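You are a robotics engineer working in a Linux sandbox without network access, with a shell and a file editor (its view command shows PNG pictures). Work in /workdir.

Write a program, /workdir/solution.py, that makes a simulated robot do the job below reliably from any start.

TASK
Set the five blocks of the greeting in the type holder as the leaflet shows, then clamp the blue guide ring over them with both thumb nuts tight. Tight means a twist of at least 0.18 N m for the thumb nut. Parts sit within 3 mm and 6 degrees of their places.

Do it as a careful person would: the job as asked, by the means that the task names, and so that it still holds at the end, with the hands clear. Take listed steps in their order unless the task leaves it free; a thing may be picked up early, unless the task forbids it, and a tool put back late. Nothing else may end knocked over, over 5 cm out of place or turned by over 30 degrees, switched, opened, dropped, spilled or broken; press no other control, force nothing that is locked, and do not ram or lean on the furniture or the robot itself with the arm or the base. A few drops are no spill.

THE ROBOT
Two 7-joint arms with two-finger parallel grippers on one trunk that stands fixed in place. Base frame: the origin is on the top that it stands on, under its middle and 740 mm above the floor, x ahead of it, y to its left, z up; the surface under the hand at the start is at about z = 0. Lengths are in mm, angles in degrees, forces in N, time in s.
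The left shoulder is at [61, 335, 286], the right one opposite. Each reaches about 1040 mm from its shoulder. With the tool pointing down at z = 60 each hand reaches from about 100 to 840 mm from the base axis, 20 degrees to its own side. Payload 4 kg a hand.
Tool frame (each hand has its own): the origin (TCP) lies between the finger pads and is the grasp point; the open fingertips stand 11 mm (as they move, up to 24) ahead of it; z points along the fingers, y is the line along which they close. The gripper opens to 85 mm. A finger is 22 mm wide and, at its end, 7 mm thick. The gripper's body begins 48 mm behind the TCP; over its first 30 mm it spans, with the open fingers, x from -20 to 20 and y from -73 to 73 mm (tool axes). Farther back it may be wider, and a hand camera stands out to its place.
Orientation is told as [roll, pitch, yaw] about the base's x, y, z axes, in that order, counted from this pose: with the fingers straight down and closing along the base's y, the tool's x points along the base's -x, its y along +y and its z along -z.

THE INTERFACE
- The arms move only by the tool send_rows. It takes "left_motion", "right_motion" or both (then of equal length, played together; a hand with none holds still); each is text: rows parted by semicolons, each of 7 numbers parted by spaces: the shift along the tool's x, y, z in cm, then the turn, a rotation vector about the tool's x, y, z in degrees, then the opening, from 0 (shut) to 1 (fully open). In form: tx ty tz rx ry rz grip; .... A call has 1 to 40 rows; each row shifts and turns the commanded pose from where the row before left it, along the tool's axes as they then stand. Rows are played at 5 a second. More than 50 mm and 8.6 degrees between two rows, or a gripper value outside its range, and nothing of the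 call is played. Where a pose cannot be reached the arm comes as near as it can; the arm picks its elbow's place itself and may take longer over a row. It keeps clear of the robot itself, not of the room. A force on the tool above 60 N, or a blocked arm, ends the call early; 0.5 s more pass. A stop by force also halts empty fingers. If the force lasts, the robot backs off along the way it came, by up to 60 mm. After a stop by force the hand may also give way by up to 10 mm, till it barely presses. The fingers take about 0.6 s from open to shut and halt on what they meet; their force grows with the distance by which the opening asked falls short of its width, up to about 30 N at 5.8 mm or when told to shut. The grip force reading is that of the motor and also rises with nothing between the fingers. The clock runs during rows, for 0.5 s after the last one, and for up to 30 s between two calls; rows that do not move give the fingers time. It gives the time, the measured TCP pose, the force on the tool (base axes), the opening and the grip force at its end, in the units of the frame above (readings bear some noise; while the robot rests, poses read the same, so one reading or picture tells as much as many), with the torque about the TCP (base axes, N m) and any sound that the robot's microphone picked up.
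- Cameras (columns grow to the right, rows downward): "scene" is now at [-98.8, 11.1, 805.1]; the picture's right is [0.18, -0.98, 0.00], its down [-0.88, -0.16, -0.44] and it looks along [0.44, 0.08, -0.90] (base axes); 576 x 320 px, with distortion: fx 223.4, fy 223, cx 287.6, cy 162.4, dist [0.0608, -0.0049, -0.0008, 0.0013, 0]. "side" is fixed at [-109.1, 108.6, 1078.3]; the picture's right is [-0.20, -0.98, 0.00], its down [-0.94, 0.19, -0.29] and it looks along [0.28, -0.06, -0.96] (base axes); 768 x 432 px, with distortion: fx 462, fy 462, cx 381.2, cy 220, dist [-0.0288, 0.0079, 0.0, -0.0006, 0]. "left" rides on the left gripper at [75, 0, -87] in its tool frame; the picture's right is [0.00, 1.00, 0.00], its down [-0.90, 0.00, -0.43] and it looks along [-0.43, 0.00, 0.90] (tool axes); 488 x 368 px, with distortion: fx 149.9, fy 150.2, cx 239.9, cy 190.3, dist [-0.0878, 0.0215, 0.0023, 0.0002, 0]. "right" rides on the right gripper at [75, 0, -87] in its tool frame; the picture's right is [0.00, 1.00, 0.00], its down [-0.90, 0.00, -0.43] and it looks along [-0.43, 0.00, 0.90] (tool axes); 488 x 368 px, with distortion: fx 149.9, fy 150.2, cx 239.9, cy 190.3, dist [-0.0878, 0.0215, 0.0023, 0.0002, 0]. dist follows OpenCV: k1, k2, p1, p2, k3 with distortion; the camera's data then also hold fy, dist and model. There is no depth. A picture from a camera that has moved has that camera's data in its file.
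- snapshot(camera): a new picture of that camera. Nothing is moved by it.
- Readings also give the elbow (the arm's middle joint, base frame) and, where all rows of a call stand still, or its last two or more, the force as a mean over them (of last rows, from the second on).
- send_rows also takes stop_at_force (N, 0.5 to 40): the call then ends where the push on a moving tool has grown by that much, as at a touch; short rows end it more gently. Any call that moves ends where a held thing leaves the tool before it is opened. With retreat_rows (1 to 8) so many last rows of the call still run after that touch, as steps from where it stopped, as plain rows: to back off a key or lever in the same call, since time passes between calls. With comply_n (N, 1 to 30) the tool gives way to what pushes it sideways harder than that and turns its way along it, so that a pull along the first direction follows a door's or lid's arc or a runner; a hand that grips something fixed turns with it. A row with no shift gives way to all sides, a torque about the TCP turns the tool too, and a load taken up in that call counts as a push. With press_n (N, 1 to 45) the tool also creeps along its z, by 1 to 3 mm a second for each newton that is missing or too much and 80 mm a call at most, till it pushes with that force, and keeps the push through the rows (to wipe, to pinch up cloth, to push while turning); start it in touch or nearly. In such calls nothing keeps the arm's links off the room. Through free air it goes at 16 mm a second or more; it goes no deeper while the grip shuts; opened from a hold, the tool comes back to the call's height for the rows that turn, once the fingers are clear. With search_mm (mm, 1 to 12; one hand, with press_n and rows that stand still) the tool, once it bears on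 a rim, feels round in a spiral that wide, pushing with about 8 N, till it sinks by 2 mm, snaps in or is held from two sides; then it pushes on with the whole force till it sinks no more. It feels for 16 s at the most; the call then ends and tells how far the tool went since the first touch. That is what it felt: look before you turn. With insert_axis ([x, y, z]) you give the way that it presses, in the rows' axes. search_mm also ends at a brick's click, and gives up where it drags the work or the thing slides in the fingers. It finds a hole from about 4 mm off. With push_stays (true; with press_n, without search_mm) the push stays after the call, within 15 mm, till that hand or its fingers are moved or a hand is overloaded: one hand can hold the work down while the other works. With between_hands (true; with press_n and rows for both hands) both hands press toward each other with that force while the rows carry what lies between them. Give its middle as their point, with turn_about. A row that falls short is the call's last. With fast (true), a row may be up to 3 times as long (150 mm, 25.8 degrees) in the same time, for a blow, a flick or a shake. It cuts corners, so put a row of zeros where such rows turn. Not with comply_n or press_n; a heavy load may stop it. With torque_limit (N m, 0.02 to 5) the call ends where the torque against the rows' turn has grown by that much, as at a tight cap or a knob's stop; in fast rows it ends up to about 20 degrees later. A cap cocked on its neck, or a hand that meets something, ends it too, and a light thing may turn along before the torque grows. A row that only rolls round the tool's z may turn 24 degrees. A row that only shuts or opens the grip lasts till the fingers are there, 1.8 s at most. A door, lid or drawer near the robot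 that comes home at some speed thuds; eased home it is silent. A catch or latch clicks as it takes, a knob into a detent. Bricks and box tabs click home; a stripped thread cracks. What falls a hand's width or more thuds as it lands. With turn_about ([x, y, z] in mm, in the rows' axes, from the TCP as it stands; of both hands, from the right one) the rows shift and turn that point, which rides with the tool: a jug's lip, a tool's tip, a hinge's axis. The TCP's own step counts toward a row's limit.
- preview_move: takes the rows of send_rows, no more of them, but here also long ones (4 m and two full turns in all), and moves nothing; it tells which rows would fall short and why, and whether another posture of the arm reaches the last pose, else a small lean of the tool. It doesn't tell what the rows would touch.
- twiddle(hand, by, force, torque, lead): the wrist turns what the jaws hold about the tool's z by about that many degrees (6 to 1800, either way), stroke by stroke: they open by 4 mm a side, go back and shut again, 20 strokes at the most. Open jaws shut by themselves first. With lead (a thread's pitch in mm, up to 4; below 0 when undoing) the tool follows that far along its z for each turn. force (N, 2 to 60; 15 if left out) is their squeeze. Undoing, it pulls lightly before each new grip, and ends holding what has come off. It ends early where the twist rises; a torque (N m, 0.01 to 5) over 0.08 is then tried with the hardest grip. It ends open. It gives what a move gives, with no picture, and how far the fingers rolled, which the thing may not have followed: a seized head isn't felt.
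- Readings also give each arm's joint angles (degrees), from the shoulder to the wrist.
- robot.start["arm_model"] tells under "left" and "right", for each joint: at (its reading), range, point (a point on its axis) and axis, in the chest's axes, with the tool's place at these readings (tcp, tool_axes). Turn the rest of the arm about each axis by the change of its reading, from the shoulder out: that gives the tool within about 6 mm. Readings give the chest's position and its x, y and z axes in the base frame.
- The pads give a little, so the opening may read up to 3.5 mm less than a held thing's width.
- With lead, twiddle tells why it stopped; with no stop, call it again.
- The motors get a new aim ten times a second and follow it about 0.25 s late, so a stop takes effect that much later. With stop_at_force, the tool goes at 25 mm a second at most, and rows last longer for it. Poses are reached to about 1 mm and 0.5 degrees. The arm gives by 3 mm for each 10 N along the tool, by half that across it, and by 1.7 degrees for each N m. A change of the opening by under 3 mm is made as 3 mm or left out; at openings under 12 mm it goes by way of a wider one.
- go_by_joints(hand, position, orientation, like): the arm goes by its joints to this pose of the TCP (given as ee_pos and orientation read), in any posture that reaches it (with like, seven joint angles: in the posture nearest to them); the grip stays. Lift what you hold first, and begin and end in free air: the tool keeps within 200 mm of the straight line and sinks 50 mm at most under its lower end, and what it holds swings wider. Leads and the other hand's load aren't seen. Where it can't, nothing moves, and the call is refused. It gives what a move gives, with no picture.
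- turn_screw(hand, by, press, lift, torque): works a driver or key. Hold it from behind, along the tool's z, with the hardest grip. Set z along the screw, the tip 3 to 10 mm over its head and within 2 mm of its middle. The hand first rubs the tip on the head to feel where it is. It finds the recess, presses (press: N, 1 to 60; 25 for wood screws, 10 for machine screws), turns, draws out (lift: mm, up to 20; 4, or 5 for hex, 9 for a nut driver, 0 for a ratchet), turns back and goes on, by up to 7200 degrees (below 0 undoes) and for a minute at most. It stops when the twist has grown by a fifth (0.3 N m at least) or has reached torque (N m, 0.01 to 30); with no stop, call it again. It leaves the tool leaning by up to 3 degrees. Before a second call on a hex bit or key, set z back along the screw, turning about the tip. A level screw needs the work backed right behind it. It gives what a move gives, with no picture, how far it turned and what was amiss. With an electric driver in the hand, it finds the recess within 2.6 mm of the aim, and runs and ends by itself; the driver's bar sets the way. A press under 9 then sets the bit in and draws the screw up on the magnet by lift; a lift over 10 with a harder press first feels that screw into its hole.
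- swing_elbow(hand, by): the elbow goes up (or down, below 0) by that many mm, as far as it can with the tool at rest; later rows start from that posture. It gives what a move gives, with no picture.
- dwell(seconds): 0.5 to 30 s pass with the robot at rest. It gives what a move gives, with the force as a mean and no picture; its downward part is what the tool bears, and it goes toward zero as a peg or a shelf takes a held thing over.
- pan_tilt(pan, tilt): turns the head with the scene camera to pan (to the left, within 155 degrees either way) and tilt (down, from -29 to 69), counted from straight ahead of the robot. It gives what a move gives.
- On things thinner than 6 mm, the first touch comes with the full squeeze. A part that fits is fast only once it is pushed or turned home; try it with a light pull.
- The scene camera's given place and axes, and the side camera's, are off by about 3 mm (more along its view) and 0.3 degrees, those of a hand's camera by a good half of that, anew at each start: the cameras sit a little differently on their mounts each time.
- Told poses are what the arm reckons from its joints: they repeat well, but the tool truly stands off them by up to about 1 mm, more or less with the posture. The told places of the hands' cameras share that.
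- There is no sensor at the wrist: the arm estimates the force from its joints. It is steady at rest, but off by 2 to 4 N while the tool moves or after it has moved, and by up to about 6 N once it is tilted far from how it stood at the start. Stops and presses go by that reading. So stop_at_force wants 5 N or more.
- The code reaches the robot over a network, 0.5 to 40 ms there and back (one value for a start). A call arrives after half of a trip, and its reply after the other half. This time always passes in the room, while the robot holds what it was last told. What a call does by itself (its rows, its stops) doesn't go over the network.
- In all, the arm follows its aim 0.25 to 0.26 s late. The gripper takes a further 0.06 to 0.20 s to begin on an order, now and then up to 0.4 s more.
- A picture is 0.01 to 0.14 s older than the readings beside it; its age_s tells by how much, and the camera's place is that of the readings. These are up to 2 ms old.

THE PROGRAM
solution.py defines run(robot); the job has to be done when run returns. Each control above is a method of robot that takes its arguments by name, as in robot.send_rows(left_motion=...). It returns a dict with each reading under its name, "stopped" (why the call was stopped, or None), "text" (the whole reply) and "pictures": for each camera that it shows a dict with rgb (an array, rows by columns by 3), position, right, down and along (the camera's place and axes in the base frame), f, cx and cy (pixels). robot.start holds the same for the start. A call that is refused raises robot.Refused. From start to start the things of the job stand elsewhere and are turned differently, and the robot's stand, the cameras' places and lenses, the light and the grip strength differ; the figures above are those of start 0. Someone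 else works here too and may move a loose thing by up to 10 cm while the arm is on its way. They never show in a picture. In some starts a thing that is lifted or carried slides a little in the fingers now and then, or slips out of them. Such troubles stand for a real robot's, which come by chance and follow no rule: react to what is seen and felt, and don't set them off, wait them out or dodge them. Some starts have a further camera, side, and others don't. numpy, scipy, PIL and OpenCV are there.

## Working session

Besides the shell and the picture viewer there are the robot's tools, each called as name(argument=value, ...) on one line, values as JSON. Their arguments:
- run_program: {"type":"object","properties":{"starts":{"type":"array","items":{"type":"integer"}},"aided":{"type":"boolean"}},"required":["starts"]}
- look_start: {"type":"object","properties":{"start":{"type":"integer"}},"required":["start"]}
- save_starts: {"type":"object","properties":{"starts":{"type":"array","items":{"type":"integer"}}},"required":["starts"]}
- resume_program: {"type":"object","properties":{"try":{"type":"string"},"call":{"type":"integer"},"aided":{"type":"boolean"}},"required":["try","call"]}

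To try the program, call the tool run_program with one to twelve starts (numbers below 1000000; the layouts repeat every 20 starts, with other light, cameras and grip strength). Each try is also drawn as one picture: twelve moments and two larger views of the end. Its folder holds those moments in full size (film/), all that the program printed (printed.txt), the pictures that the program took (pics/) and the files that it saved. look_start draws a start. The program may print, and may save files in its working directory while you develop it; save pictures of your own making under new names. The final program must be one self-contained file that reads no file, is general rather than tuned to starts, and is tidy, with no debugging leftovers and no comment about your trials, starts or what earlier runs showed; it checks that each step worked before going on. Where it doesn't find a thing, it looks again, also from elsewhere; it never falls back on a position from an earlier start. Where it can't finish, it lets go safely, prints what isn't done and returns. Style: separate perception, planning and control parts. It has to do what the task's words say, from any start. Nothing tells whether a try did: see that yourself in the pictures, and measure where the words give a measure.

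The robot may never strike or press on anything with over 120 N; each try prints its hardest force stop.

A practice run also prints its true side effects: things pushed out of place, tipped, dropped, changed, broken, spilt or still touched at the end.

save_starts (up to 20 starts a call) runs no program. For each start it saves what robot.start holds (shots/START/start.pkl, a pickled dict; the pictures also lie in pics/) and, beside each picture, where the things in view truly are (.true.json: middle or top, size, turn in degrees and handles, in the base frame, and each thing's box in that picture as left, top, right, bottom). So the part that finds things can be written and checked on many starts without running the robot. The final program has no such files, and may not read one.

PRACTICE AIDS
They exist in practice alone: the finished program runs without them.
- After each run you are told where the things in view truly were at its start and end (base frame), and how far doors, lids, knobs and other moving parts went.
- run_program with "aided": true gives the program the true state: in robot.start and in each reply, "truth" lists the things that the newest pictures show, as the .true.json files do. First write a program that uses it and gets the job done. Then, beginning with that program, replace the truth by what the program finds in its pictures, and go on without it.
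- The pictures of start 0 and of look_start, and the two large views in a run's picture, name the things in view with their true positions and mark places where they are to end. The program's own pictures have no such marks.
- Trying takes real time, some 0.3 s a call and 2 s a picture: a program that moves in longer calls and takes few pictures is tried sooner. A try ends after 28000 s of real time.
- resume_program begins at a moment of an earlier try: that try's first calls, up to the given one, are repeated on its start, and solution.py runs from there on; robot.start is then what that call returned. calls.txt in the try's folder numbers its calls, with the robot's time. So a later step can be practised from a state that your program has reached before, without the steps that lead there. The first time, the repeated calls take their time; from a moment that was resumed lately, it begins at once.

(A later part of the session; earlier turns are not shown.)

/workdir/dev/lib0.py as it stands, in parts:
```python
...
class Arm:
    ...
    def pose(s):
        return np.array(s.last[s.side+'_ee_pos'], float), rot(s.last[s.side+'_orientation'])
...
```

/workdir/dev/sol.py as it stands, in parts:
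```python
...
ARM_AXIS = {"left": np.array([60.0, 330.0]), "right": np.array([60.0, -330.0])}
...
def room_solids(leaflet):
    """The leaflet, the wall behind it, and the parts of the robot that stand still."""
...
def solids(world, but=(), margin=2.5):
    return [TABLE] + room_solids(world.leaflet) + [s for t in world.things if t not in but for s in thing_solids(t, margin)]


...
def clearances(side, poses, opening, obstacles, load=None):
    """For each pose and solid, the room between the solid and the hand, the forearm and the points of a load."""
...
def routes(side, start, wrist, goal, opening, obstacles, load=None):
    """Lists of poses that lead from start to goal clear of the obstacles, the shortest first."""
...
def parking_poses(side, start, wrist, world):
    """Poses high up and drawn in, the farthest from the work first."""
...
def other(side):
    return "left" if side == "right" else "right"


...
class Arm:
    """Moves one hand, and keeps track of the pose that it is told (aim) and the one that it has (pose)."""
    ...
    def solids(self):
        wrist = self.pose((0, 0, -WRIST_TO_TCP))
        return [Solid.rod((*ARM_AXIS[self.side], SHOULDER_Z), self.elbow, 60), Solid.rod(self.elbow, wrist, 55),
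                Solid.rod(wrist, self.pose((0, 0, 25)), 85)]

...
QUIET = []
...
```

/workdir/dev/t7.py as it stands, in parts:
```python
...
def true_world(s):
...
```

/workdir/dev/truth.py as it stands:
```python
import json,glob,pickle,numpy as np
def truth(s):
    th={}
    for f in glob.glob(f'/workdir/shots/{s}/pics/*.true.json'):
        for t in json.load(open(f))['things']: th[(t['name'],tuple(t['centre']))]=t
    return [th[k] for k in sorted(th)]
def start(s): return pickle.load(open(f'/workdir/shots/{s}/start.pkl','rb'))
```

View /workdir/dev/v.png

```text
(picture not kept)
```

```bash
cd /workdir && cat src/d_stray.py; sed -n 1,140p src/b_view.py
```

```text
# ======================================================================================
# Perception: a thing that has fallen and may lie anyhow, from pictures taken all round it
# ======================================================================================

STRAY_RANGE = 90.0          # how far from the point that the pictures aim at it is looked for
QUARTER_TURNS = [(0, 0, 0), (180, 0, 0), (90, 0, 0), (0, 90, 0)]


def box_skin(half, step):
    rows = []
    for axis, sign in FACES:
        points = list(itertools.product(*([sign * h] if i == axis else spaced(h, step) for i, h in enumerate(half))))
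        normal = np.eye(3)[axis] * sign * 4 * np.prod(half) / half[axis] / len(points)
        rows += [np.r_[point, normal] for point in points]
    return np.array(rows)


def turned_skin(profile, step):
    """The profile is a list of (radius, height) that has the outside on its left."""
    rows = []
    for a, b in itertools.pairwise(np.array(profile)):
        shares = spaced(0.5, step / np.linalg.norm(b - a)) + 0.5
        for radius, z in a + np.outer(shares, b - a):
            angles = spaced(180.0, np.degrees(step / radius))
            out, up = (b - a)[::-1] * [-1, 1] * 2 * np.pi * radius / len(shares) / len(angles)
            rows += [np.r_[radius * heading(angle) + z * UP, out * heading(angle) + up * UP] for angle in angles]
    return np.array(rows)


@lru_cache(maxsize=None)
def skin(kind):
    """Points spread over a thing, and their outward normals, each as long as the area that it stands for."""
    if kind == "ring":
        tab = box_skin(np.array([TAB_END - RING_OUTER, TAB_WIDTH, RING_THICK]) / 2, 5.0)
        rows = [tab + [s * (TAB_END + RING_OUTER) / 2, 0, -RING_THICK / 2, 0, 0, 0] for s in (1, -1)]
        profile = [(RING_INNER, -RING_THICK), (RING_INNER, 0), (RING_OUTER, 0), (RING_OUTER, -RING_THICK), (RING_INNER, -RING_THICK)]
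        rows = np.vstack(rows + [turned_skin(profile, 5.0)])
    elif kind == "nut":
        top, shoulder = NUT_HEIGHT / 2, NUT_HEIGHT / 2 - NUT_HEAD
        rows = turned_skin([(NUT_BORE, top), (NUT_RADIUS, top), (NUT_RADIUS, shoulder), (NUT_NECK, shoulder), (NUT_NECK, -top), (NUT_BORE, -top)], 2.6)
    else:
        rows = box_skin(half_size(kind), 2.5 + BLOCK_LENGTH[kind] / 60)
    return rows[:, :3], rows[:, 3:]


def colour_of(kind):
    return "blue" if kind == "ring" else "warm"


def thing_hulls(thing, growth=1.0):
    """Point sets whose hulls cover a wooden, brass or blue thing."""
    if thing.kind == "rest":
        return [thing.pose(centre + CORNER_SIGNS * (half + 25 * (growth - 1))) for centre, half in REST_BARS]
    return [thing.pose(points * growth) for points in hulls(thing.kind)]


class Relief:
    """The height of the known things round a point. They are made a little slimmer, so that a stray may lean on them."""

    def __init__(self, centre, things):
        self.step, line, levels = 1.5, spaced(2 * STRAY_RANGE, 1.5), np.arange(1.0, 70.0)
        self.corner = centre[:2] + line[0]
        grid = np.stack(np.meshgrid(line, line, indexing="ij"), -1) + centre[:2]
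        self.heights = np.zeros(grid.shape[:2])
        for solid in (solid for thing in things for solid in thing_solids(thing)):
            near = np.linalg.norm(grid - solid.pose.p[:2], axis=-1) < np.linalg.norm(solid.half) + solid.rounding
            columns = np.pad(grid[near], ((0, 0), (0, 1)))[:, None] + np.outer(levels, UP)
            self.heights[near] = np.maximum(self.heights[near], ((solid.distance(columns) < -0.9) * (levels + 1)).max(1))

    def gap(self, points):
        """How high points are above it."""
        cells = np.clip(np.round((points[..., :2] - self.corner) / self.step).astype(int), 0, len(self.heights) - 1)
        return points[..., 2] - self.heights[cells[..., 0], cells[..., 1]]


class Witness:
    """What one picture says of a stray: 1 where its colour shows and no known thing explains that, -1 where it doesn't show."""

    def __init__(self, view, kind, things, relief):
        self.view, colour = view, colour_of(kind)
        rays = view.rays(np.moveaxis(np.indices(view.blind.shape)[::-1], 0, -1))
        slopes = rays / np.minimum(rays[..., 2:], -1e-3)
        floor = np.zeros(view.blind.shape)
        for z in np.arange(1.0, 48.0, 2.0):
            floor[relief.gap(view.camera.p + slopes * (z - view.camera.p[2])) < 0] = z
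        alike = [points for t in things if t.kind != "holder" and colour_of(t.kind) == colour for points in thing_hulls(t, 1.06)]
        on_wood = np.where(view.masks["brass"], 0.6, -0.3) if kind == "nut" else 0.0
        says = np.where(view.masks[colour], np.where(view.shadow(alike), on_wood, 1.0), -1.0)
        says *= view.sees(view.camera.p + slopes * (15.0 - view.camera.p[2]))
        self.maps = np.dstack([cv2.GaussianBlur(says, (0, 0), 1.0), floor, inkiness(view.rgb)]).astype(np.float32)

    def at(self, points):
        """For rows of points: what it says of them, whether no known thing hides them, and their inkiness."""
        pixels = self.view.project(points).astype(np.float32)
        says, floor, ink = np.moveaxis(cv2.remap(self.maps, pixels, None, cv2.INTER_LINEAR), -1, 0)
        open_to_it = points[..., 2] > floor - 2.0
        return says * open_to_it, open_to_it, ink


class StraySearch:
    """Finds the pose in which a thing covers most of its unexplained colour and least of any other, while it rests on something."""

    def __init__(self, views, kind, centre, things):
        self.kind, self.centre = kind, centre
        self.relief = Relief(centre, things)
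        self.witnesses = [Witness(view, kind, things, self.relief) for view in views]
        self.points, self.normals = skin(kind)
        self.section = np.linalg.norm(self.normals, axis=1).sum() / 4
        self.random = np.random.default_rng(0)

    def placed(self, p, R):
        return p[:, None] + self.points @ R.transpose(0, 2, 1)

    def areas(self, p, R):
        """For each pose, witness and point of the skin: the area that it shows, times what the witness says."""
        points, areas = self.placed(p, R), []
        for witness in self.witnesses:
            sight = np.einsum("ni,nij->nj", witness.view.camera.p - p, R)
            facing = np.maximum(sight / np.linalg.norm(sight, axis=1, keepdims=True) @ self.normals.T, 0)
            areas.append(facing * witness.at(points)[0] / len(self.witnesses))
        return np.stack(areas, 1)

    def rate(self, p, R):
        gap = self.relief.gap(self.placed(p, R)).min(1)
        return self.areas(p, R).sum((1, 2)) / self.section - 0.05 * np.maximum(np.abs(gap - 0.5) - 1.0, 0)

    def rested(self, p, R):
        return p - np.outer(self.relief.gap(self.placed(p, R)).min(1), UP)

    def seeds(self):
        """Points that show the unexplained colour from all sides."""
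        points = self.centre * [1, 1, 0] + self.random.uniform((-STRAY_RANGE, -STRAY_RANGE, 0), (STRAY_RANGE, STRAY_RANGE, 55), (300, 300, 3))
        says = np.array([witness.at(points)[0] for witness in self.witnesses])
        return points[(says.mean(0) > 0.3) & (says.min(0) > -0.4) & (self.relief.gap(points) > 0)]

    def climb(self, seeds, R, may_tilt):
        """Let many poses improve by ever smaller random steps, and keep ever fewer of them. Gives the best score and pose."""
        inner = self.random.choice(self.points, len(R)) * (1.0 if self.kind == "ring" else self.random.random((len(R), 1)))
        p = self.rested(self.random.choice(seeds, len(R)) - np.einsum("nij,nj->ni", R, inner), R)
        scores = self.rate(p, R)
        ways = np.r_[1, 1, 1, np.array([may_tilt, may_tilt, 1]) * 70 / np.linalg.norm(self.points, axis=1).max()]
        for size, count in ((6, 120), (4, 60), (3, 30), (2, 16), (1.4, 10), (0.9, 6), (0.5, 3)):
            keep = np.argsort(-scores)[:count]
            p, R, scores = p[keep], R[keep], scores[keep]
            for _ in range(5):
                parents = np.tile(np.arange(count), max(5, 120 // count))
                steps = self.random.normal(size=(len(parents), 6)) * ways * size * (self.random.random((len(parents), 6)) < 0.6)
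                new_R = np.vstack([R, Rotation.from_rotvec(steps[:, 3:], degrees=True).as_matrix() @ R[parents]])
                new_p = np.vstack([p, p[parents] + steps[:, :3]])
                new_scores = np.r_[scores, self.rate(new_p[count:], new_R[count:])]
                best = new_scores.reshape(-1, count).argmax(0) * count + np.arange(count)
                p, R, scores = new_p[best], new_R[best], new_scores[best]
        best = scores.argmax()
        return scores[best], Pose(p[best], R[best])

    def run(self, count=2500):
        """The area that the stray explains and its pose, or None. A pose flat on a face is preferred."""
        seeds = self.seeds()
        if len(seeds) < 12:
            return None
        yaws = Rotation.from_rotvec(np.outer(self.random.uniform(0, 360, count), UP), degrees=True)
        faces = Rotation.from_rotvec(self.random.choice(QUARTER_TURNS[:1] if self.kind == "ring" else QUARTER_TURNS, count), degrees=True)
        tilts = Rotation.from_rotvec(self.random.normal(size=(count, 3)) * (14 if self.kind == "ring" else 40), degrees=True)
        flat_score, flat = self.climb(seeds, (yaws * faces).as_matrix(), False)
        score, pose = self.climb(seeds, (tilts * yaws * faces).as_matrix(), True)
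        note("stray", self.kind, len(seeds), "flat %.3f" % flat_score, ps(flat), "free %.3f" % score, ps(pose))  #dbg
        if flat_score > score - 0.025:
            score, pose = flat_score, Pose(self.rested(flat.p[None], flat.R[None])[0], flat.R)
        areas = self.areas(pose.p[None], pose.R[None])
        note("stray purity %.2f" % (areas.sum() / np.abs(areas).sum()))  #dbg
        if score < 0.15 or areas.sum() < 0.72 * np.abs(areas).sum():
            return None
        return score * self.section, self.print_up(pose) if self.kind in BLOCK_LENGTH else pose

    def print_up(self, pose):
        """Of the poses in which a block takes up the same room, the one that has the print where ink shows, or else out of sight."""
        half = half_size(self.kind)
        middle = np.array([[(x, y, half[2]) for x in spaced(4.0, 1.0) for y in spaced(3.0, 1.0)]])

        def ink_shown(option):
            total = 0.0
            for witness in self.witnesses:
                sight = witness.view.camera.p - option(UP * half[2])
                says, open_to_it, ink = witness.at(option(middle))
                weight = max(option.R[:, 2] @ sight / np.linalg.norm(sight) - 0.2, 0.0)
                total += weight * np.mean(open_to_it * (says > -0.2) * (np.minimum(ink, 0.2) - 0.045))
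            note("ink", ps(option), round(total, 3))  #dbg
            return total

        turns = [(0, 0, 0), (0, 180, 0)] + ([(0, 90, 0), (0, -90, 0)] if half[0] == half[2] else [])
        return max((pose @ Pose(R=turn(vector)) for vector in turns), key=ink_shown)


# ======================================================================================
# Perception: pictures, and fitting the edges of a known shape to them
# ======================================================================================

TABLE_COLOUR = np.array([72.0, 100.0, 107.0], np.float32)


def balanced(rgb):
    """The picture with its colours scaled so that the table has its usual colour."""
    smooth = cv2.GaussianBlur(rgb, (0, 0), 2.0)[::3, ::3].reshape(-1, 3)
    red, green, blue = smooth.T
    table = smooth[(green - red > 0.085 * (green + red + 20)) & (blue < 1.35 * green) & (blue > 0.8 * green)]
    return rgb * (TABLE_COLOUR / np.median(table, 0)) if len(table) > 200 else rgb


class View:
    """A picture with its camera. For a hand's camera it also holds the tool's pose."""

    def __init__(self, picture, tool=None, opening=None):
        self.rgb = balanced(np.asarray(picture["rgb"], np.float32))
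        self.told = Pose(picture["position"], np.array([picture[k] for k in ("right", "down", "along")]).T)
        self.camera = self.told
        self.focal = np.array([picture["f"], picture.get("fy", picture["f"])], float)
        self.middle = np.array([picture["cx"], picture["cy"]], float)
        self.dist = np.array(picture.get("dist", np.zeros(5)), float)
        self.tool, self.opening = tool, opening
        self.blind = np.zeros(self.rgb.shape[:2], np.uint8)

    @cached_property
    def masks(self):
        red, green, blue = np.moveaxis(cv2.GaussianBlur(self.rgb, (0, 0), 0.8), -1, 0)
        greenish = green - red > 0.065 * (green + red + 20)
        deep_blue = (blue > 1.28 * green + 3) & (blue > 1.5 * red + 8)
        warm = red - blue > 0.05 * (red + blue + 20)
        grey = ~greenish & ~deep_blue & ~warm
        masks = {"table": greenish & (blue < 1.26 * green) & (blue > red), "blue": deep_blue, "warm": warm,
                 "brass": (red - blue > 0.36 * (red + blue + 20)) & (green > 0.62 * red),
                 "paper": grey & (green > 105), "dark": grey & (green < 115),
                 "print": ndimage.binary_dilation(warm | deep_blue, iterations=2)}
        return {name: mask.astype(np.float32) for name, mask in masks.items()}

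    def mask_at(self, name, points):
        """How much of a colour the picture shows at these points; none outside the picture."""
        pixels = self.project(points)
        shown = ndimage.map_coordinates(self.masks[name], [pixels[..., 1], pixels[..., 0]], order=1)
        return shown * self.within(pixels, 0)

    def remount(self, mount):
        """Apply a correction of the camera's place on the hand (shift and turn in the tool's axes)."""
        self.camera = self.told.nudged(np.r_[self.tool.R @ mount[:3], self.tool.R @ mount[3:]])
        return self

    def project(self, points):
        q = (np.asarray(points, float) - self.camera.p) @ self.camera.R
        depth = np.maximum(q[..., 2], 1e-3)
        x, y = q[..., 0] / depth, q[..., 1] / depth
        k1, k2, p1, p2, k3 = self.dist
        r = np.minimum(x * x + y * y, 6.0)
        gain = 1 + r * (k1 + r * (k2 + r * k3))
        bent = [x * gain + 2 * p1 * x * y + p2 * (r + 2 * x * x), y * gain + p1 * (r + 2 * y * y) + 2 * p2 * x * y]
        return np.stack(bent, -1) * self.focal + self.middle

    def rays(self, pixels):
        pixels = np.asarray(pixels, float)
        flat = ((pixels - self.middle) / self.focal).reshape(-1, 1, 2)
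        xy = cv2.undistortPointsIter(flat, np.eye(3), self.dist, None, None, (cv2.TERM_CRITERIA_COUNT, 20, 0))
        xy = xy.reshape(pixels.shape)
        return np.concatenate([xy, np.ones_like(xy[..., :1])], -1) @ self.camera.R.T

    def on_level(self, pixels, z):
        rays = self.rays(pixels)
        return self.camera.p + rays * ((z - self.camera.p[2]) / np.minimum(rays[..., 2:], -1e-6))

    def sample(self, pixels):
        pixels = np.asarray(pixels, np.float32)
        return cv2.remap(self.rgb, pixels[..., 0], pixels[..., 1], cv2.INTER_CUBIC, borderMode=cv2.BORDER_REPLICATE)

    def within(self, pixels, border=2):
        size = np.array(self.rgb.shape[1::-1]) - 1
        return np.all((pixels >= border) & (pixels <= size - border), -1)

    def shadow(self, hulls):
        """The pixels that the convex hulls of some point sets cover."""
        mask = np.zeros_like(self.blind)
        for points in hulls:
            if np.all((points - self.camera.p) @ self.camera.R[:, 2] > 10):
                cv2.fillConvexPoly(mask, cv2.convexHull(np.round(self.project(points)).astype(np.int32)), 1)
        return mask

    def hide(self, hulls):
        """Mark what a held thing keeps the camera from seeing."""
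        self.blind = cv2.dilate(self.shadow(hulls), np.ones((7, 7), np.uint8))

    def blinded(self, blind):
        """The same picture with other pixels ruled out."""
        view = copy.copy(self)
        view.blind = np.broadcast_to(blind, self.blind.shape).astype(np.uint8)
        return view

    def sees(self, points, margin=2.0):
        """Which points lie in the picture and are not hidden by the camera's own gripper or its load."""
        points = np.asarray(points, float)
        pixels = self.project(points)
        seen = self.within(pixels) & (ndimage.map_coordinates(self.blind, [pixels[..., 1], pixels[..., 0]], order=0) == 0)
        if self.tool is not None:
            seen &= ~self.behind_gripper(points, margin)
        return seen

    def behind_gripper(self, points, margin):
        to_tool = self.tool.inverse()
        eye, local = to_tool(self.camera.p), to_tool(points)
        hidden = np.zeros(local.shape[:-1], bool)
        for low, high in gripper_boxes(self.opening):
            hidden |= crosses_box(eye, local, low - margin, high + margin)
        return hidden


def gripper_boxes(opening):
    """Boxes in the tool's frame that hold the fingers, their links and the gripper's body."""
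    half, tip = opening / 2, finger_reach(opening)
    boxes = [([-38, -45, -150], [38, 45, -72]), ([-20, -40, -72], [20, 40, -46])]
    for low, high in (([-11, half, tip - 38], [11, half + 7.5, tip]),
                      ([-14, half + 1, tip - 52], [14, half + 30, tip - 36]),
                      ([-20, min(half, 12), -80], [20, max(half + 31, 52), tip - 48])):
        boxes += [(low, high), ([low[0], -high[1], low[2]], [high[0], -low[1], high[2]])]
    return [(np.array(low, float), np.array(high, float)) for low, high in boxes]


def crosses_box(eye, points, low, high):
    """Whether the lines from the eye to the points pass through an axis-parallel box."""
    way = points - eye
    way = np.where(np.abs(way) < 1e-9, 1e-9, way)
    a, b = (low - eye) / way, (high - eye) / way
    enter, leave = np.minimum(a, b).max(-1), np.maximum(a, b).min(-1)
    return (enter < leave) & (enter < 1) & (leave > 0)


@dataclass
class Edges:
    """Points on a shape's level edges with their outward normals, and the mix of red, green and
```

View /workdir/runs/018_start11/film.png

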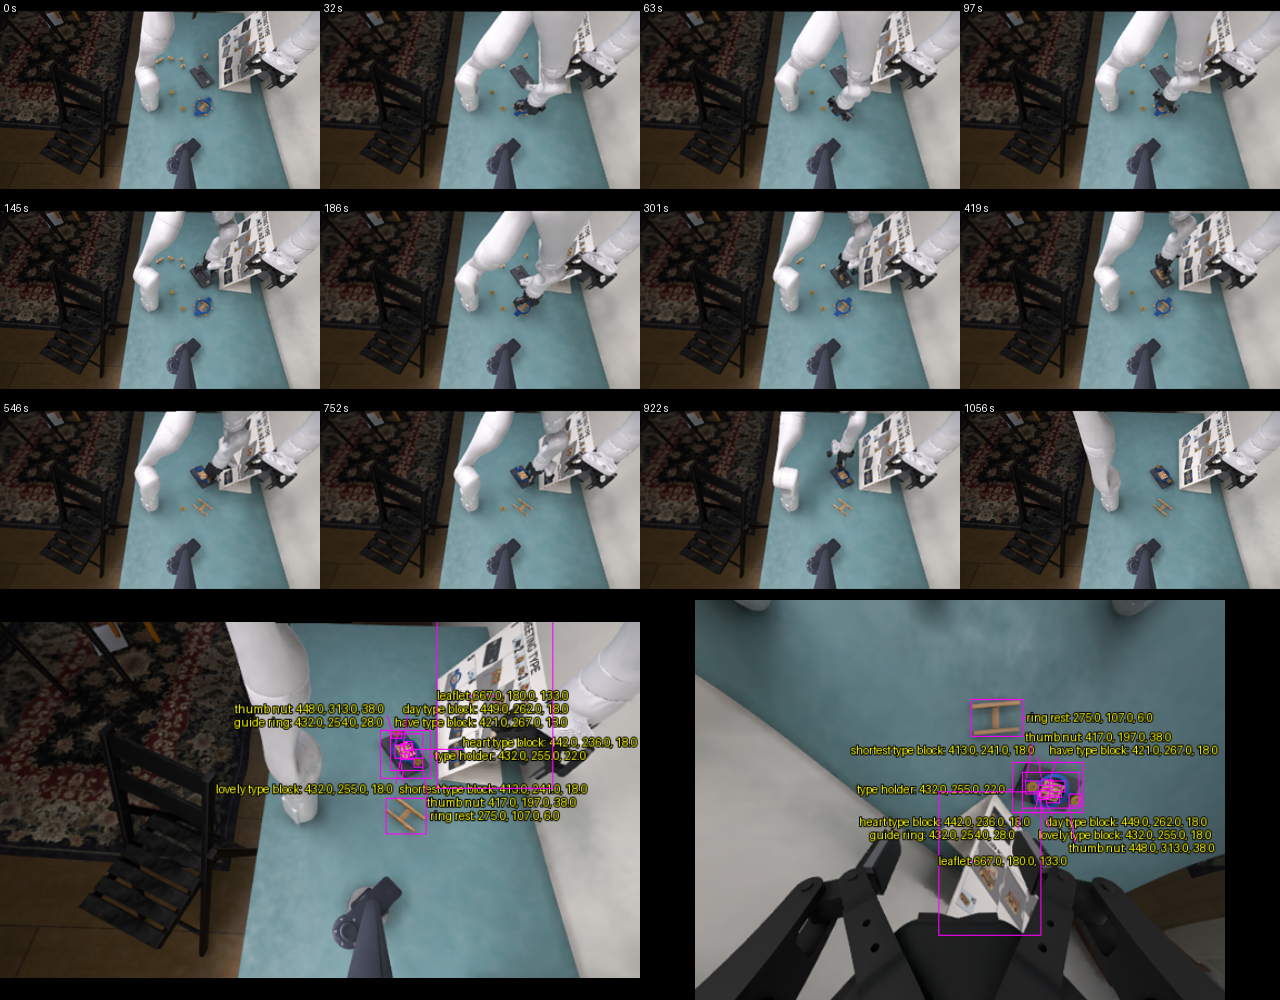

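```bash
cd /workdir && sed -n 1,75p runs/018_start11/printed.txt | cut -c1-150; sed -n 140,345p src/b_view.py
```

```text
== checkpoint 0 ['a'] real 1
   [0] no way to [ 93.13 -48.66 520.  ] yaw 34.15 tilt 165.00
   [0] no way to [ 93.13 -48.66 520.  ] yaw 5.00 tilt 165.00
   [0] no way to [ 93.13 -48.66 520.  ] yaw -24.15 tilt 165.00
   [0] no way to [ 93.13 -48.66 520.  ] yaw -54.13 tilt 165.00
   [4] hint holder [432. 250.   0.] 0 1.76 False
   [7] view [424. 216.  64.]
   [7] holder fit [429.69 254.81  -4.26] yaw 75.14 tilt 0.02 0.75 155 35
   [7] hint unknown [392. 388.  12.] 0 2.0 False
   [10] view [397. 353.  65.]
   [10] holder fit [419.89 261.39  -0.  ] yaw 68.48 tilt 0.00 1.0 30 7
   [10] identify [422. 439.  12.] 335 [('a', 0.062), ('heart', 0.157), ('nut', 0.38)]
   [10] sureness a 0.23
   [10] identify [392. 393.  12.] 397 [('heart', 0.064), ('a', 0.217), ('nut', 0.329)]
   [10] sureness heart 0.76
   [10] hint unknown [377. 491.  12.] 0 2.0 False
   [13] view [393. 460.  65.]
   [13] track a [-0.3  4.1 -4.2] 0.103
   [13] sureness a 0.23
   [13] track heart [-0.7  4.2 -2.2] 0.104
   [13] sureness heart 1.04
   [13] identify [305. 533.  12.] 832 [('lovely', 0.109), ('heart', 0.271)]
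   [13] sureness lovely 0.13
   [13] identify [378. 496.  12.] 578 [('have', 0.071), ('day', 0.083)]
   [13] sureness have 0.31
   [13] hint holder [430. 255.  -4.] 0 0.0 False
   [16] view [422. 220.  65.]
   [16] holder fit [429.36 255.2   -5.02] yaw 75.05 tilt 0.07 0.96 199 33
   [16] hint unknown [570. 342.  12.] 0 4.0 False
   [19] view [571. 307.  64.]
   [19] holder fit [434.8  256.87  -0.89] yaw 75.85 tilt 0.07 0.9 64 13
   [19] identify [570. 347.  12.] 557 [('day', 0.08), ('have', 0.195), ('nut', 0.294)]
   [19] sureness day 0.24
   [19] hint ring [269. 101.  18.] 0 0.0 False
   [22] view [243.  78.  64.]
   [22] ring fit [272.33 109.29  12.26] yaw -174.18 tilt 0.71 0.97 159 28 32 32.0
   [22] ring fit [272.33 109.29  12.26] yaw -174.18 tilt 0.70 0.98 161 27 32 32.0
   [22] identify [270. 116.  12.] 153 [('nut', 0.264)]
   [22] identify [182. 178.  12.] 685 [('a', 0.192), ('nut', 0.104)]
   [22] identify [270. 116.  12.] 153 [('nut', 0.264)]
   [22] hint ring [283. 114.  18.] 0 0.0 False
   [25] view [258.  88.  65.]
   [25] ring fit [272.23 109.01  12.34] yaw -174.15 tilt 0.50 1.0 169 27 32 32.0
   [25] ring fit [272.23 109.01  12.34] yaw -174.15 tilt 0.50 1.0 169 27 32 32.0
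   [25] track nut [0.3 0.2 0. ] 0.102
   [25] identify [271. 117.  12.] 134 [('nut', 0.244)]
   [25] hint unknown [203. 294.  12.] 0 5.0 False
   [27] no way to [236.91 286.45  65.01] yaw 167.12 tilt 180.00
   [27] no way to [259.86 253.72  65.01] yaw 144.62 tilt 180.00
   [27] no way to [208.1  285.78  65.01] yaw 122.12 tilt 180.00
   [27] no way to [200.56 284.5   65.01] yaw 77.12 tilt 180.00
   [27] no way to [197.   286.1   65.01] yaw 54.62 tilt 180.00
   [27] no way to [168.67 302.05  65.01] yaw -12.88 tilt 180.00
   [30] view [207. 257.  76.]
   [30] track nut [-1.5  0.8 -0. ] 0.204
   [30] identify [202. 302.  12.] 594 [('a', 0.171), ('heart', 0.247), ('nut', 0.098)]
   [30] identify [176. 185.  12.] 682 [('a', 0.201), ('heart', 0.292), ('nut', 0.081)]
   [30] hint unknown [271. 117.  12.] 0 1.12 False
   [33] view [245.  92.  65.]
   [33] ring fit [272.38 109.19  12.07] yaw -174.21 tilt 0.37 1.0 177 27 32 32.0
   [33] ring fit [272.38 109.19  12.07] yaw -174.21 tilt 0.37 1.0 177 27 32 32.0
   [33] track nut [-0.4 -1.6 -0. ] 0.255
   [33] identify [270. 118.  12.] 151 [('nut', 0.24)]
   [33] identify [182. 179.  12.] 675 [('a', 0.187), ('nut', 0.1)]
   [33] identify [270. 118.  12.] 151 [('nut', 0.24)]
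   [33] hint unknown [270. 118.  12.] 1 1.86 False
   [36] view [244.  93.  65.]
   [36] ring fit [272.39 109.18  12.26] yaw -174.18 tilt 0.29 1.0 177 27 32 32.0
   [36] ring fit [272.39 109.18  12.26] yaw -174.18 tilt 0.29 1.0 177 27 32 32.0
   [36] track nut [-0.1  0.   0. ] 0.092
   [36] identify [270. 118.  12.] 147 [('nut', 0.244)]
   [36] hint ring [283. 114.  18.] 1 0.0 False
   [39] view [257.  89.  64.]
   [39] ring fit [272.36 109.15  12.32] yaw -174.16 tilt 0.53 0.99 167 27 32 32.0
   [39] ring fit [272.37 109.15  12.33] yaw -174.15 tilt 0.53 0.99 167 27 32 32.0
    """Points on a shape's level edges with their outward normals, and the mix of red, green and
    blue that is higher inside the edge than outside."""
    points: np.ndarray
    normals: np.ndarray
    mix: np.ndarray

    @staticmethod
    def line(a, b, normal, mix, spacing=3.0):
        count = max(2, int(np.linalg.norm(np.subtract(b, a)) / spacing) + 1)
        return Edges(np.linspace(a, b, count), np.tile(np.array(normal, float), (count, 1)), np.tile(mix, (count, 1)))

    @staticmethod
    def circle(centre, radius, mix, spacing=2.5):
        """A negative radius makes a hole."""
        count = max(12, int(2 * np.pi * abs(radius) / spacing))
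        out = np.array([heading(a) for a in np.arange(count) * 360.0 / count])
        return Edges(centre + abs(radius) * out, np.sign(radius) * out, np.tile(mix, (count, 1)))

    @staticmethod
    def rectangle(length, width, z, mix, corner, spacing=3.0):
        a, b = length / 2, width / 2
        sides = []
        for s in (1, -1):
            sides.append(Edges.line((corner - a, s * b, z), (a - corner, s * b, z), (0, s, 0), mix, spacing))
            sides.append(Edges.line((s * a, corner - b, z), (s * a, b - corner, z), (s, 0, 0), mix, spacing))
        return Edges.join(sides)

    @staticmethod
    def join(parts):
        return Edges(*(np.vstack([getattr(e, k) for e in parts]) for k in ("points", "normals", "mix")))

    def only(self, keep):
        return Edges(self.points[keep], self.normals[keep], self.mix[keep])

    def facing(self, eye):
        """Tangent of the angle at which the eye looks onto the wall under each edge point."""
        sight = eye - self.points
        return (sight * self.normals).sum(1) / np.maximum(sight[:, 2], 1.0)


@dataclass
class EdgeHits:
    """Where the points of a shape's edges were found in a view."""
    view: View
    points: np.ndarray
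    pixels: np.ndarray
    normals: np.ndarray
    weights: np.ndarray
    sought: int

    def misses(self, pose):
        return ((self.view.project(pose(self.points)) - self.pixels) * self.normals).sum(1)


def find_edges(view, shape, pose, reach):
    """Search up to `reach` pixels across each visible edge point for the strongest fitting step."""
    edges = shape(pose.inverse()(view.camera.p))
    edges = edges.only(view.sees(pose(edges.points)))
    if len(edges.points) == 0:
        return EdgeHits(view, edges.points, np.zeros((0, 2)), np.zeros((0, 2)), np.zeros(0), 0)
    at = view.project(pose(edges.points))
    along = view.project(pose(edges.points + 0.1 * np.cross(UP, edges.normals))) - at
    along /= np.linalg.norm(along, axis=1, keepdims=True) + 1e-12
    across = along[:, ::-1] * [1, -1]
    outward = view.project(pose(edges.points + 0.1 * edges.normals)) - at
    across *= np.sign((across * outward).sum(1, keepdims=True))
    step, pad = 0.25, 8
    offsets = np.arange(-round(reach / step) - pad, round(reach / step) + pad + 1) * step
    line = at[:, None] + across[:, None] * offsets[:, None]
    colour = np.mean([view.sample(line + k * along[:, None]) for k in (-1, 0, 1)], 0)
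    profile = np.einsum("nkc,nc->nk", colour, edges.mix)
    fall = -ndimage.gaussian_filter1d(profile, 0.55 / step, axis=1, order=1)[:, pad:-pad] / step
    offsets = offsets[pad:-pad]
    peak = np.argmax(fall * (1 - 0.4 * (offsets / reach) ** 2), 1)
    rows = np.arange(len(peak))
    for _ in range(3):
        peak = np.clip(peak, 1, len(offsets) - 2)
        before, here, after = (fall[rows, peak + k] for k in (-1, 0, 1))
        peak = peak + (after > here) - (before > here)
    peak = np.clip(peak, 1, len(offsets) - 2)
    before, here, after = (fall[rows, peak + k] for k in (-1, 0, 1))
    good = (here >= before) & (here >= after) & (here > 2.5)
    offset = offsets[peak] + step * 0.5 * (after - before) / np.maximum(2 * here - before - after, 1e-6)
    pixels = at + across * offset[:, None]
    return EdgeHits(view, edges.points[good], pixels[good], across[good], np.minimum(here[good] / 8, 1), len(at))


def solve(residuals, size, steps=4):
    """Robust Gauss-Newton from zero. `residuals` gives (data, prior) in units of their scatter."""
    x = np.zeros(size)
    for _ in range(steps):
        data, prior = residuals(x)
        now = np.r_[data, prior]
        slopes = np.array([np.r_[residuals(x + 0.01 * e)] - now for e in np.eye(size)]).T / 0.01
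        weight = np.r_[1 / np.sqrt(1 + (data / 1.5) ** 2), np.ones(len(prior))]
        x = x - np.linalg.lstsq(slopes * weight[:, None], now * weight, rcond=None)[0]
    return x


ON_TABLE = np.array([30.0, 30.0, 0.3, 0.05, 0.05, 30.0])     # how freely a fit may shift and turn a thing
EDGE_SCATTER = 0.3                                            # pixels


@dataclass
class Fit:
    pose: Pose
    share: float        # of the visible edge points, those that lie where the pose puts them
    count: int
    spread: float       # of those points across their main direction, in mm

    @property
    def is_sure(self):
        return self.share > 0.6 and self.count > 50 and self.spread > 20


def fit_edges(views, shape, pose, freedom=ON_TABLE, reaches=(6, 3, 1.5, 1.5)):
    start = pose
    for reach in reaches:
        hits = [find_edges(view, shape, pose, reach) for view in views]
        scatter = max(EDGE_SCATTER, reach / 5)

        def residuals(x):
            moved = pose.nudged(x)
            return np.concatenate([h.misses(moved) * h.weights for h in hits]) / scatter, start.step_to(moved) / freedom

        pose = pose.nudged(solve(residuals, 6))
    close = np.vstack([h.points[np.abs(h.misses(pose)) < 0.7] for h in hits])
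    spread = np.sqrt(max(np.linalg.eigvalsh(np.cov(close[:, :2].T))[0], 0.0)) if len(close) > 3 else 0.0
    return Fit(pose, len(close) / max(1, sum(h.sought for h in hits)), len(close), spread)


def fit_mount(views, shape, pose):
    """Find how the camera really sits on the hand, from views of one thing with the hand turned differently."""
    mount, start = np.zeros(6), pose
    mount_freedom = np.array([2.0, 2.0, 2.0, 0.15, 0.15, 0.05])
    for reach in (6, 3, 1.5, 1.5):
        hits = [find_edges(view.remount(mount), shape, pose, reach) for view in views]
        scatter = max(EDGE_SCATTER, reach / 5)

        def residuals(x):
            moved = pose.nudged(x[:6])
            for view in views:
                view.remount(mount + x[6:])
            return (np.concatenate([h.misses(moved) * h.weights for h in hits]) / scatter,
                    np.r_[start.step_to(moved) / ON_TABLE, (mount + x[6:]) / mount_freedom])

        x = solve(residuals, 12)
        pose, mount = pose.nudged(x[:6]), mount + x[6:]
    for view in views:
        view.remount(mount)
    return mount, fit_edges(views, shape, pose, reaches=(1.5,))


NOT_TEAL = np.array([1.0, -0.8, -0.2])
BRIGHT = np.array([0.34, 0.33, 0.33])
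BLUE = np.array([-0.3, -0.7, 1.0])
PAPER = np.array([1.0, -0.4, 0.0])
PLATE_POINTS = np.array([(x, y, PLATE_TOP) for x in (-65, -35, 0, 35, 65) for y in (-33, 33)], float)
RING_POINTS = np.array([(RING_OUTER + RING_INNER) / 2 * heading(a) for a in range(0, 360, 30)])
TAB_POINTS = np.array([(s * x, y, 0) for s in (1, -1) for x in (50, 56, 62, 68) for y in (-11, -7, 7, 11)], float)


def holder_shape(eye, ringed=False):
    """The plate's outline as it stands against the table, and the collars unless the ring hides them."""
    top, foot = (Edges.rectangle(*PLATE, z, NOT_TEAL, 9.0) for z in (PLATE_TOP, 0.0))
    rim = Edges.join([top.only(top.facing(eye) < 0.02), foot.only(foot.facing(eye) > (0.1 if ringed else np.inf))])

    def sight_at(z):
        return rim.points + (eye - rim.points) * ((z - rim.points[:, 2]) / (eye[2] - rim.points[:, 2]))[:, None]

    hidden = np.zeros(len(rim.points), bool)
    for z in (COLLAR_TOP, COLLAR_TOP + RING_THICK, STUD_TOP) if ringed else (COLLAR_TOP,):
        x, y, _ = np.abs(sight_at(z)).T
        hidden |= np.hypot(x - STUD_X, y) < COLLAR_RADIUS + 3.5
        if ringed and z < STUD_TOP:
            hidden |= (np.hypot(x, y) < RING_OUTER + 3) | ((x < TAB_END + 3) & (y < TAB_WIDTH / 2 + 3))
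    collars = [Edges.circle(np.array([x, 0.0, COLLAR_TOP]), COLLAR_RADIUS, BRIGHT, 2.0) for x in (STUD_X, -STUD_X)]
    return Edges.join([rim.only(~hidden)] + ([] if ringed else collars))


def ring_shape(eye):
    """The ring's origin is in its upper face."""
    outer = Edges.circle(np.zeros(3), RING_OUTER, BLUE)
    parts = [outer.only(np.abs(outer.points[:, 1]) > TAB_WIDTH / 2 + 3), Edges.circle(np.zeros(3), -RING_INNER, BLUE)]
    for s in (1, -1):
        parts.append(Edges.line((s * TAB_END, -8, 0), (s * TAB_END, 8, 0), (s, 0, 0), BLUE, 2.0))
        for y in (TAB_WIDTH / 2, -TAB_WIDTH / 2):
            parts.append(Edges.line((s * 47, y, 0), (s * 68, y, 0), (0, np.sign(y), 0), BLUE, 2.0))
    edges = Edges.join(parts)
    holes = [Edges.circle(np.array([s * STUD_X, 0.0, 0.0]), -HOLE_RADIUS, BLUE, 1.3) for s in (1, -1)]
    return Edges.join([edges.only(edges.facing(eye) < 0.02)] + holes)


def fit_ring(views, guess, freedom):
    """The ring's pose, or None. Its circles fit however it is turned, so the turn is taken from the tabs."""
    def tabs_shown(pose):
        return np.concatenate([view.mask_at("blue", pose(TAB_POINTS))[view.sees(pose(TAB_POINTS))] for view in views])

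    pose = fit_edges(views, ring_shape, guess, freedom, (10, 6, 3)).pose
    turned = [pose @ Pose.level((0, 0, 0), yaw) for yaw in sorted(range(-90, 90, 3), key=abs)]
    fit = fit_edges(views, ring_shape, max(turned, key=lambda p: np.sum(tabs_shown(p) - 0.5)), freedom)
    tabs = tabs_shown(fit.pose)
    note("ring fit", ps(fit.pose), round(fit.share, 2), fit.count, round(fit.spread), len(tabs), tabs.sum().round(1))  #dbg
    return fit.pose if fit.is_sure and fit.share > 0.72 and len(tabs) > 7 and tabs.mean() > 0.8 else None
```

```bash
cd /workdir && cat > dev/t22.py <<'EOF'
from t7 import *
QUIET.append(1)
class R:
    Refused=Exception
    def __init__(s,st): s.start=st
for s in range(20):
    w=true_world(s); S=start(s); arms={k:Arm(R(S),k) for k in ARM_AXIS}
    out='%2d '%s
    for side in ARM_AXIS:
        a=arms[side]; obst=solids(w)+arms[other(side)].solids()
        ps_=list(parking_poses(side,a.aim,a.wrist,w))
        ok=next((i for i,p in enumerate(ps_[:40]) if next(routes(side,a.aim,a.wrist,p,85,obst),None)),None)
        out+=' | %s %s cl %.0f n %3d first ok %s %s'%(side,a.pose.p.round(),clearances(side,[a.pose],85,room_solids(w.leaflet)).min(),len(ps_),ok,ps_[ok].p.round() if ok is not None else '')
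    print(out,flush=True)
EOF
python3 dev/t22.py
```

```text
 0  | left [526. 465. 289.] cl 75 n 335 first ok 0 [329. 599. 520.] | right [374. -34. 283.] cl 193 n 335 first ok 0 [ 278. -641.  520.]
 1  | left [356. 517. 340.] cl 225 n 335 first ok 0 [ 60. 710. 520.] | right [375.  30. 315.] cl 160 n 101 first ok 0 [ 404. -169.  520.]
 2  | left [540.  66. 326.] cl 64 n 335 first ok 0 [304. 621. 520.] | right [ 503. -291.  293.] cl 70 n 335 first ok 0 [ 304. -621.  520.]
 3  | left [497. 553. 285.] cl 285 n 335 first ok 0 [ -6. 704. 520.] | right [373.  46. 350.] cl 137 n  85 first ok 0 [ 371. -112.  520.]
 4  | left [436. 530. 265.] cl 278 n 335 first ok 0 [ -6. 704. 520.] | right [370.  69. 289.] cl 68 n  65 first ok 0 [329. -61. 520.]
 5  | left [439. 611. 253.] cl 286 n 335 first ok 0 [ -6. 704. 520.] | right [374.  47. 328.] cl 181 n 101 first ok 0 [ 404. -169.  520.]
 6  | left [446. 112. 322.] cl 194 n 335 first ok 0 [389. 520. 520.] | right [ 466. -281.  333.] cl 185 n 335 first ok 0 [ 126. -704.  520.]
 7  | left [400. 555. 348.] cl 283 n 335 first ok 0 [ -6. 704. 520.] | right [372.  53. 306.] cl 105 n  76 first ok 0 [351. -86. 520.]
 8  | left [404. 494. 335.] cl 246 n 335 first ok 0 [ 27. 709. 520.] | right [370.  72. 346.] cl 178 n 101 first ok 0 [ 404. -169.  520.]
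 9  | left [354. 514. 350.] cl 227 n 335 first ok 0 [ -6. 704. 520.] | right [374.  39. 293.] cl 184 n 335 first ok 0 [ 439. -363.  520.]
10  | left [424. 631. 328.] cl 287 n 335 first ok 0 [ -6. 704. 520.] | right [375.  29. 325.] cl 169 n 101 first ok 0 [ 404. -169.  520.]
11  | left [420. 466. 335.] cl 247 n 335 first ok 5 [ -6. 704. 520.] | right [375.  22. 306.] cl 46 n   0 first ok None 
12  | left [445. 509. 304.] cl 280 n 335 first ok 0 [ -6. 704. 520.] | right [372.  62. 285.] cl 120 n  84 first ok 0 [ 371. -112.  520.]
13  | left [374. 268. 338.] cl 185 n 335 first ok 0 [158. 697. 520.] | right [458. -51. 257.] cl 30 n  99 first ok 0 [ 404. -169.  520.]
14  | left [374. -41. 251.] cl 37 n   0 first ok None  | right [ 436. -451.  295.] cl 244 n 335 first ok 0 [  -6. -704.  520.]
15  | left [417. 468. 263.] cl 230 n 335 first ok 0 [ -6. 704. 520.] | right [376.   8. 281.] cl 88 n  85 first ok 0 [ 371. -112.  520.]
16  | left [401. 601. 350.] cl 291 n 335 first ok 0 [ -6. 704. 520.] | right [377.   5. 257.] cl 25 n  72 first ok 0 [351. -86. 520.]
17  | left [458. 516. 284.] cl 289 n 335 first ok 1 [ -6. 704. 520.] | right [370.  69. 323.] cl 111 n  76 first ok 0 [351. -86. 520.]
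18  | left [368.  79. 344.] cl 196 n 335 first ok 0 [304. 621. 520.] | right [ 357. -289.  337.] cl 166 n 335 first ok 0 [ 278. -641.  520.]
19  | left [467. 568. 255.] cl 286 n 335 first ok 0 [ -6. 704. 520.] | right [371.  60. 248.] cl 148 n  99 first ok 0 [ 404. -169.  520.]
```

```bash
cd /workdir && ls && wc -l src/* && cat build.sh
```

```text
__pycache__
backup
build.sh
dev
pics
runs
shots
solution.py
src
start0
   210 src/a_base.py
   345 src/b_view.py
   300 src/c_block.py
   151 src/d_scene.py
   193 src/d_stray.py
   359 src/e_world.py
   208 src/f_plan.py
   312 src/g_grasp.py
   183 src/m_arm.py
   169 src/n_cell.py
   312 src/o_skills.py
   214 src/z_job.py
  2956 total
#!/bin/bash
# usage: build.sh            the final file
#        build.sh dev [exp]  with logging, and an experiment's run() at the end
if [ "$1" = dev ]; then shift; cat src/[a-z]_*.py dev/dbg.py "$@" > solution.py; else cat src/[a-z]_*.py | grep -v '#dbg$' > solution.py; fi
cat src/[a-z]_*.py dev/dbg.py > dev/sol.py
python3 -m py_compile solution.py
```

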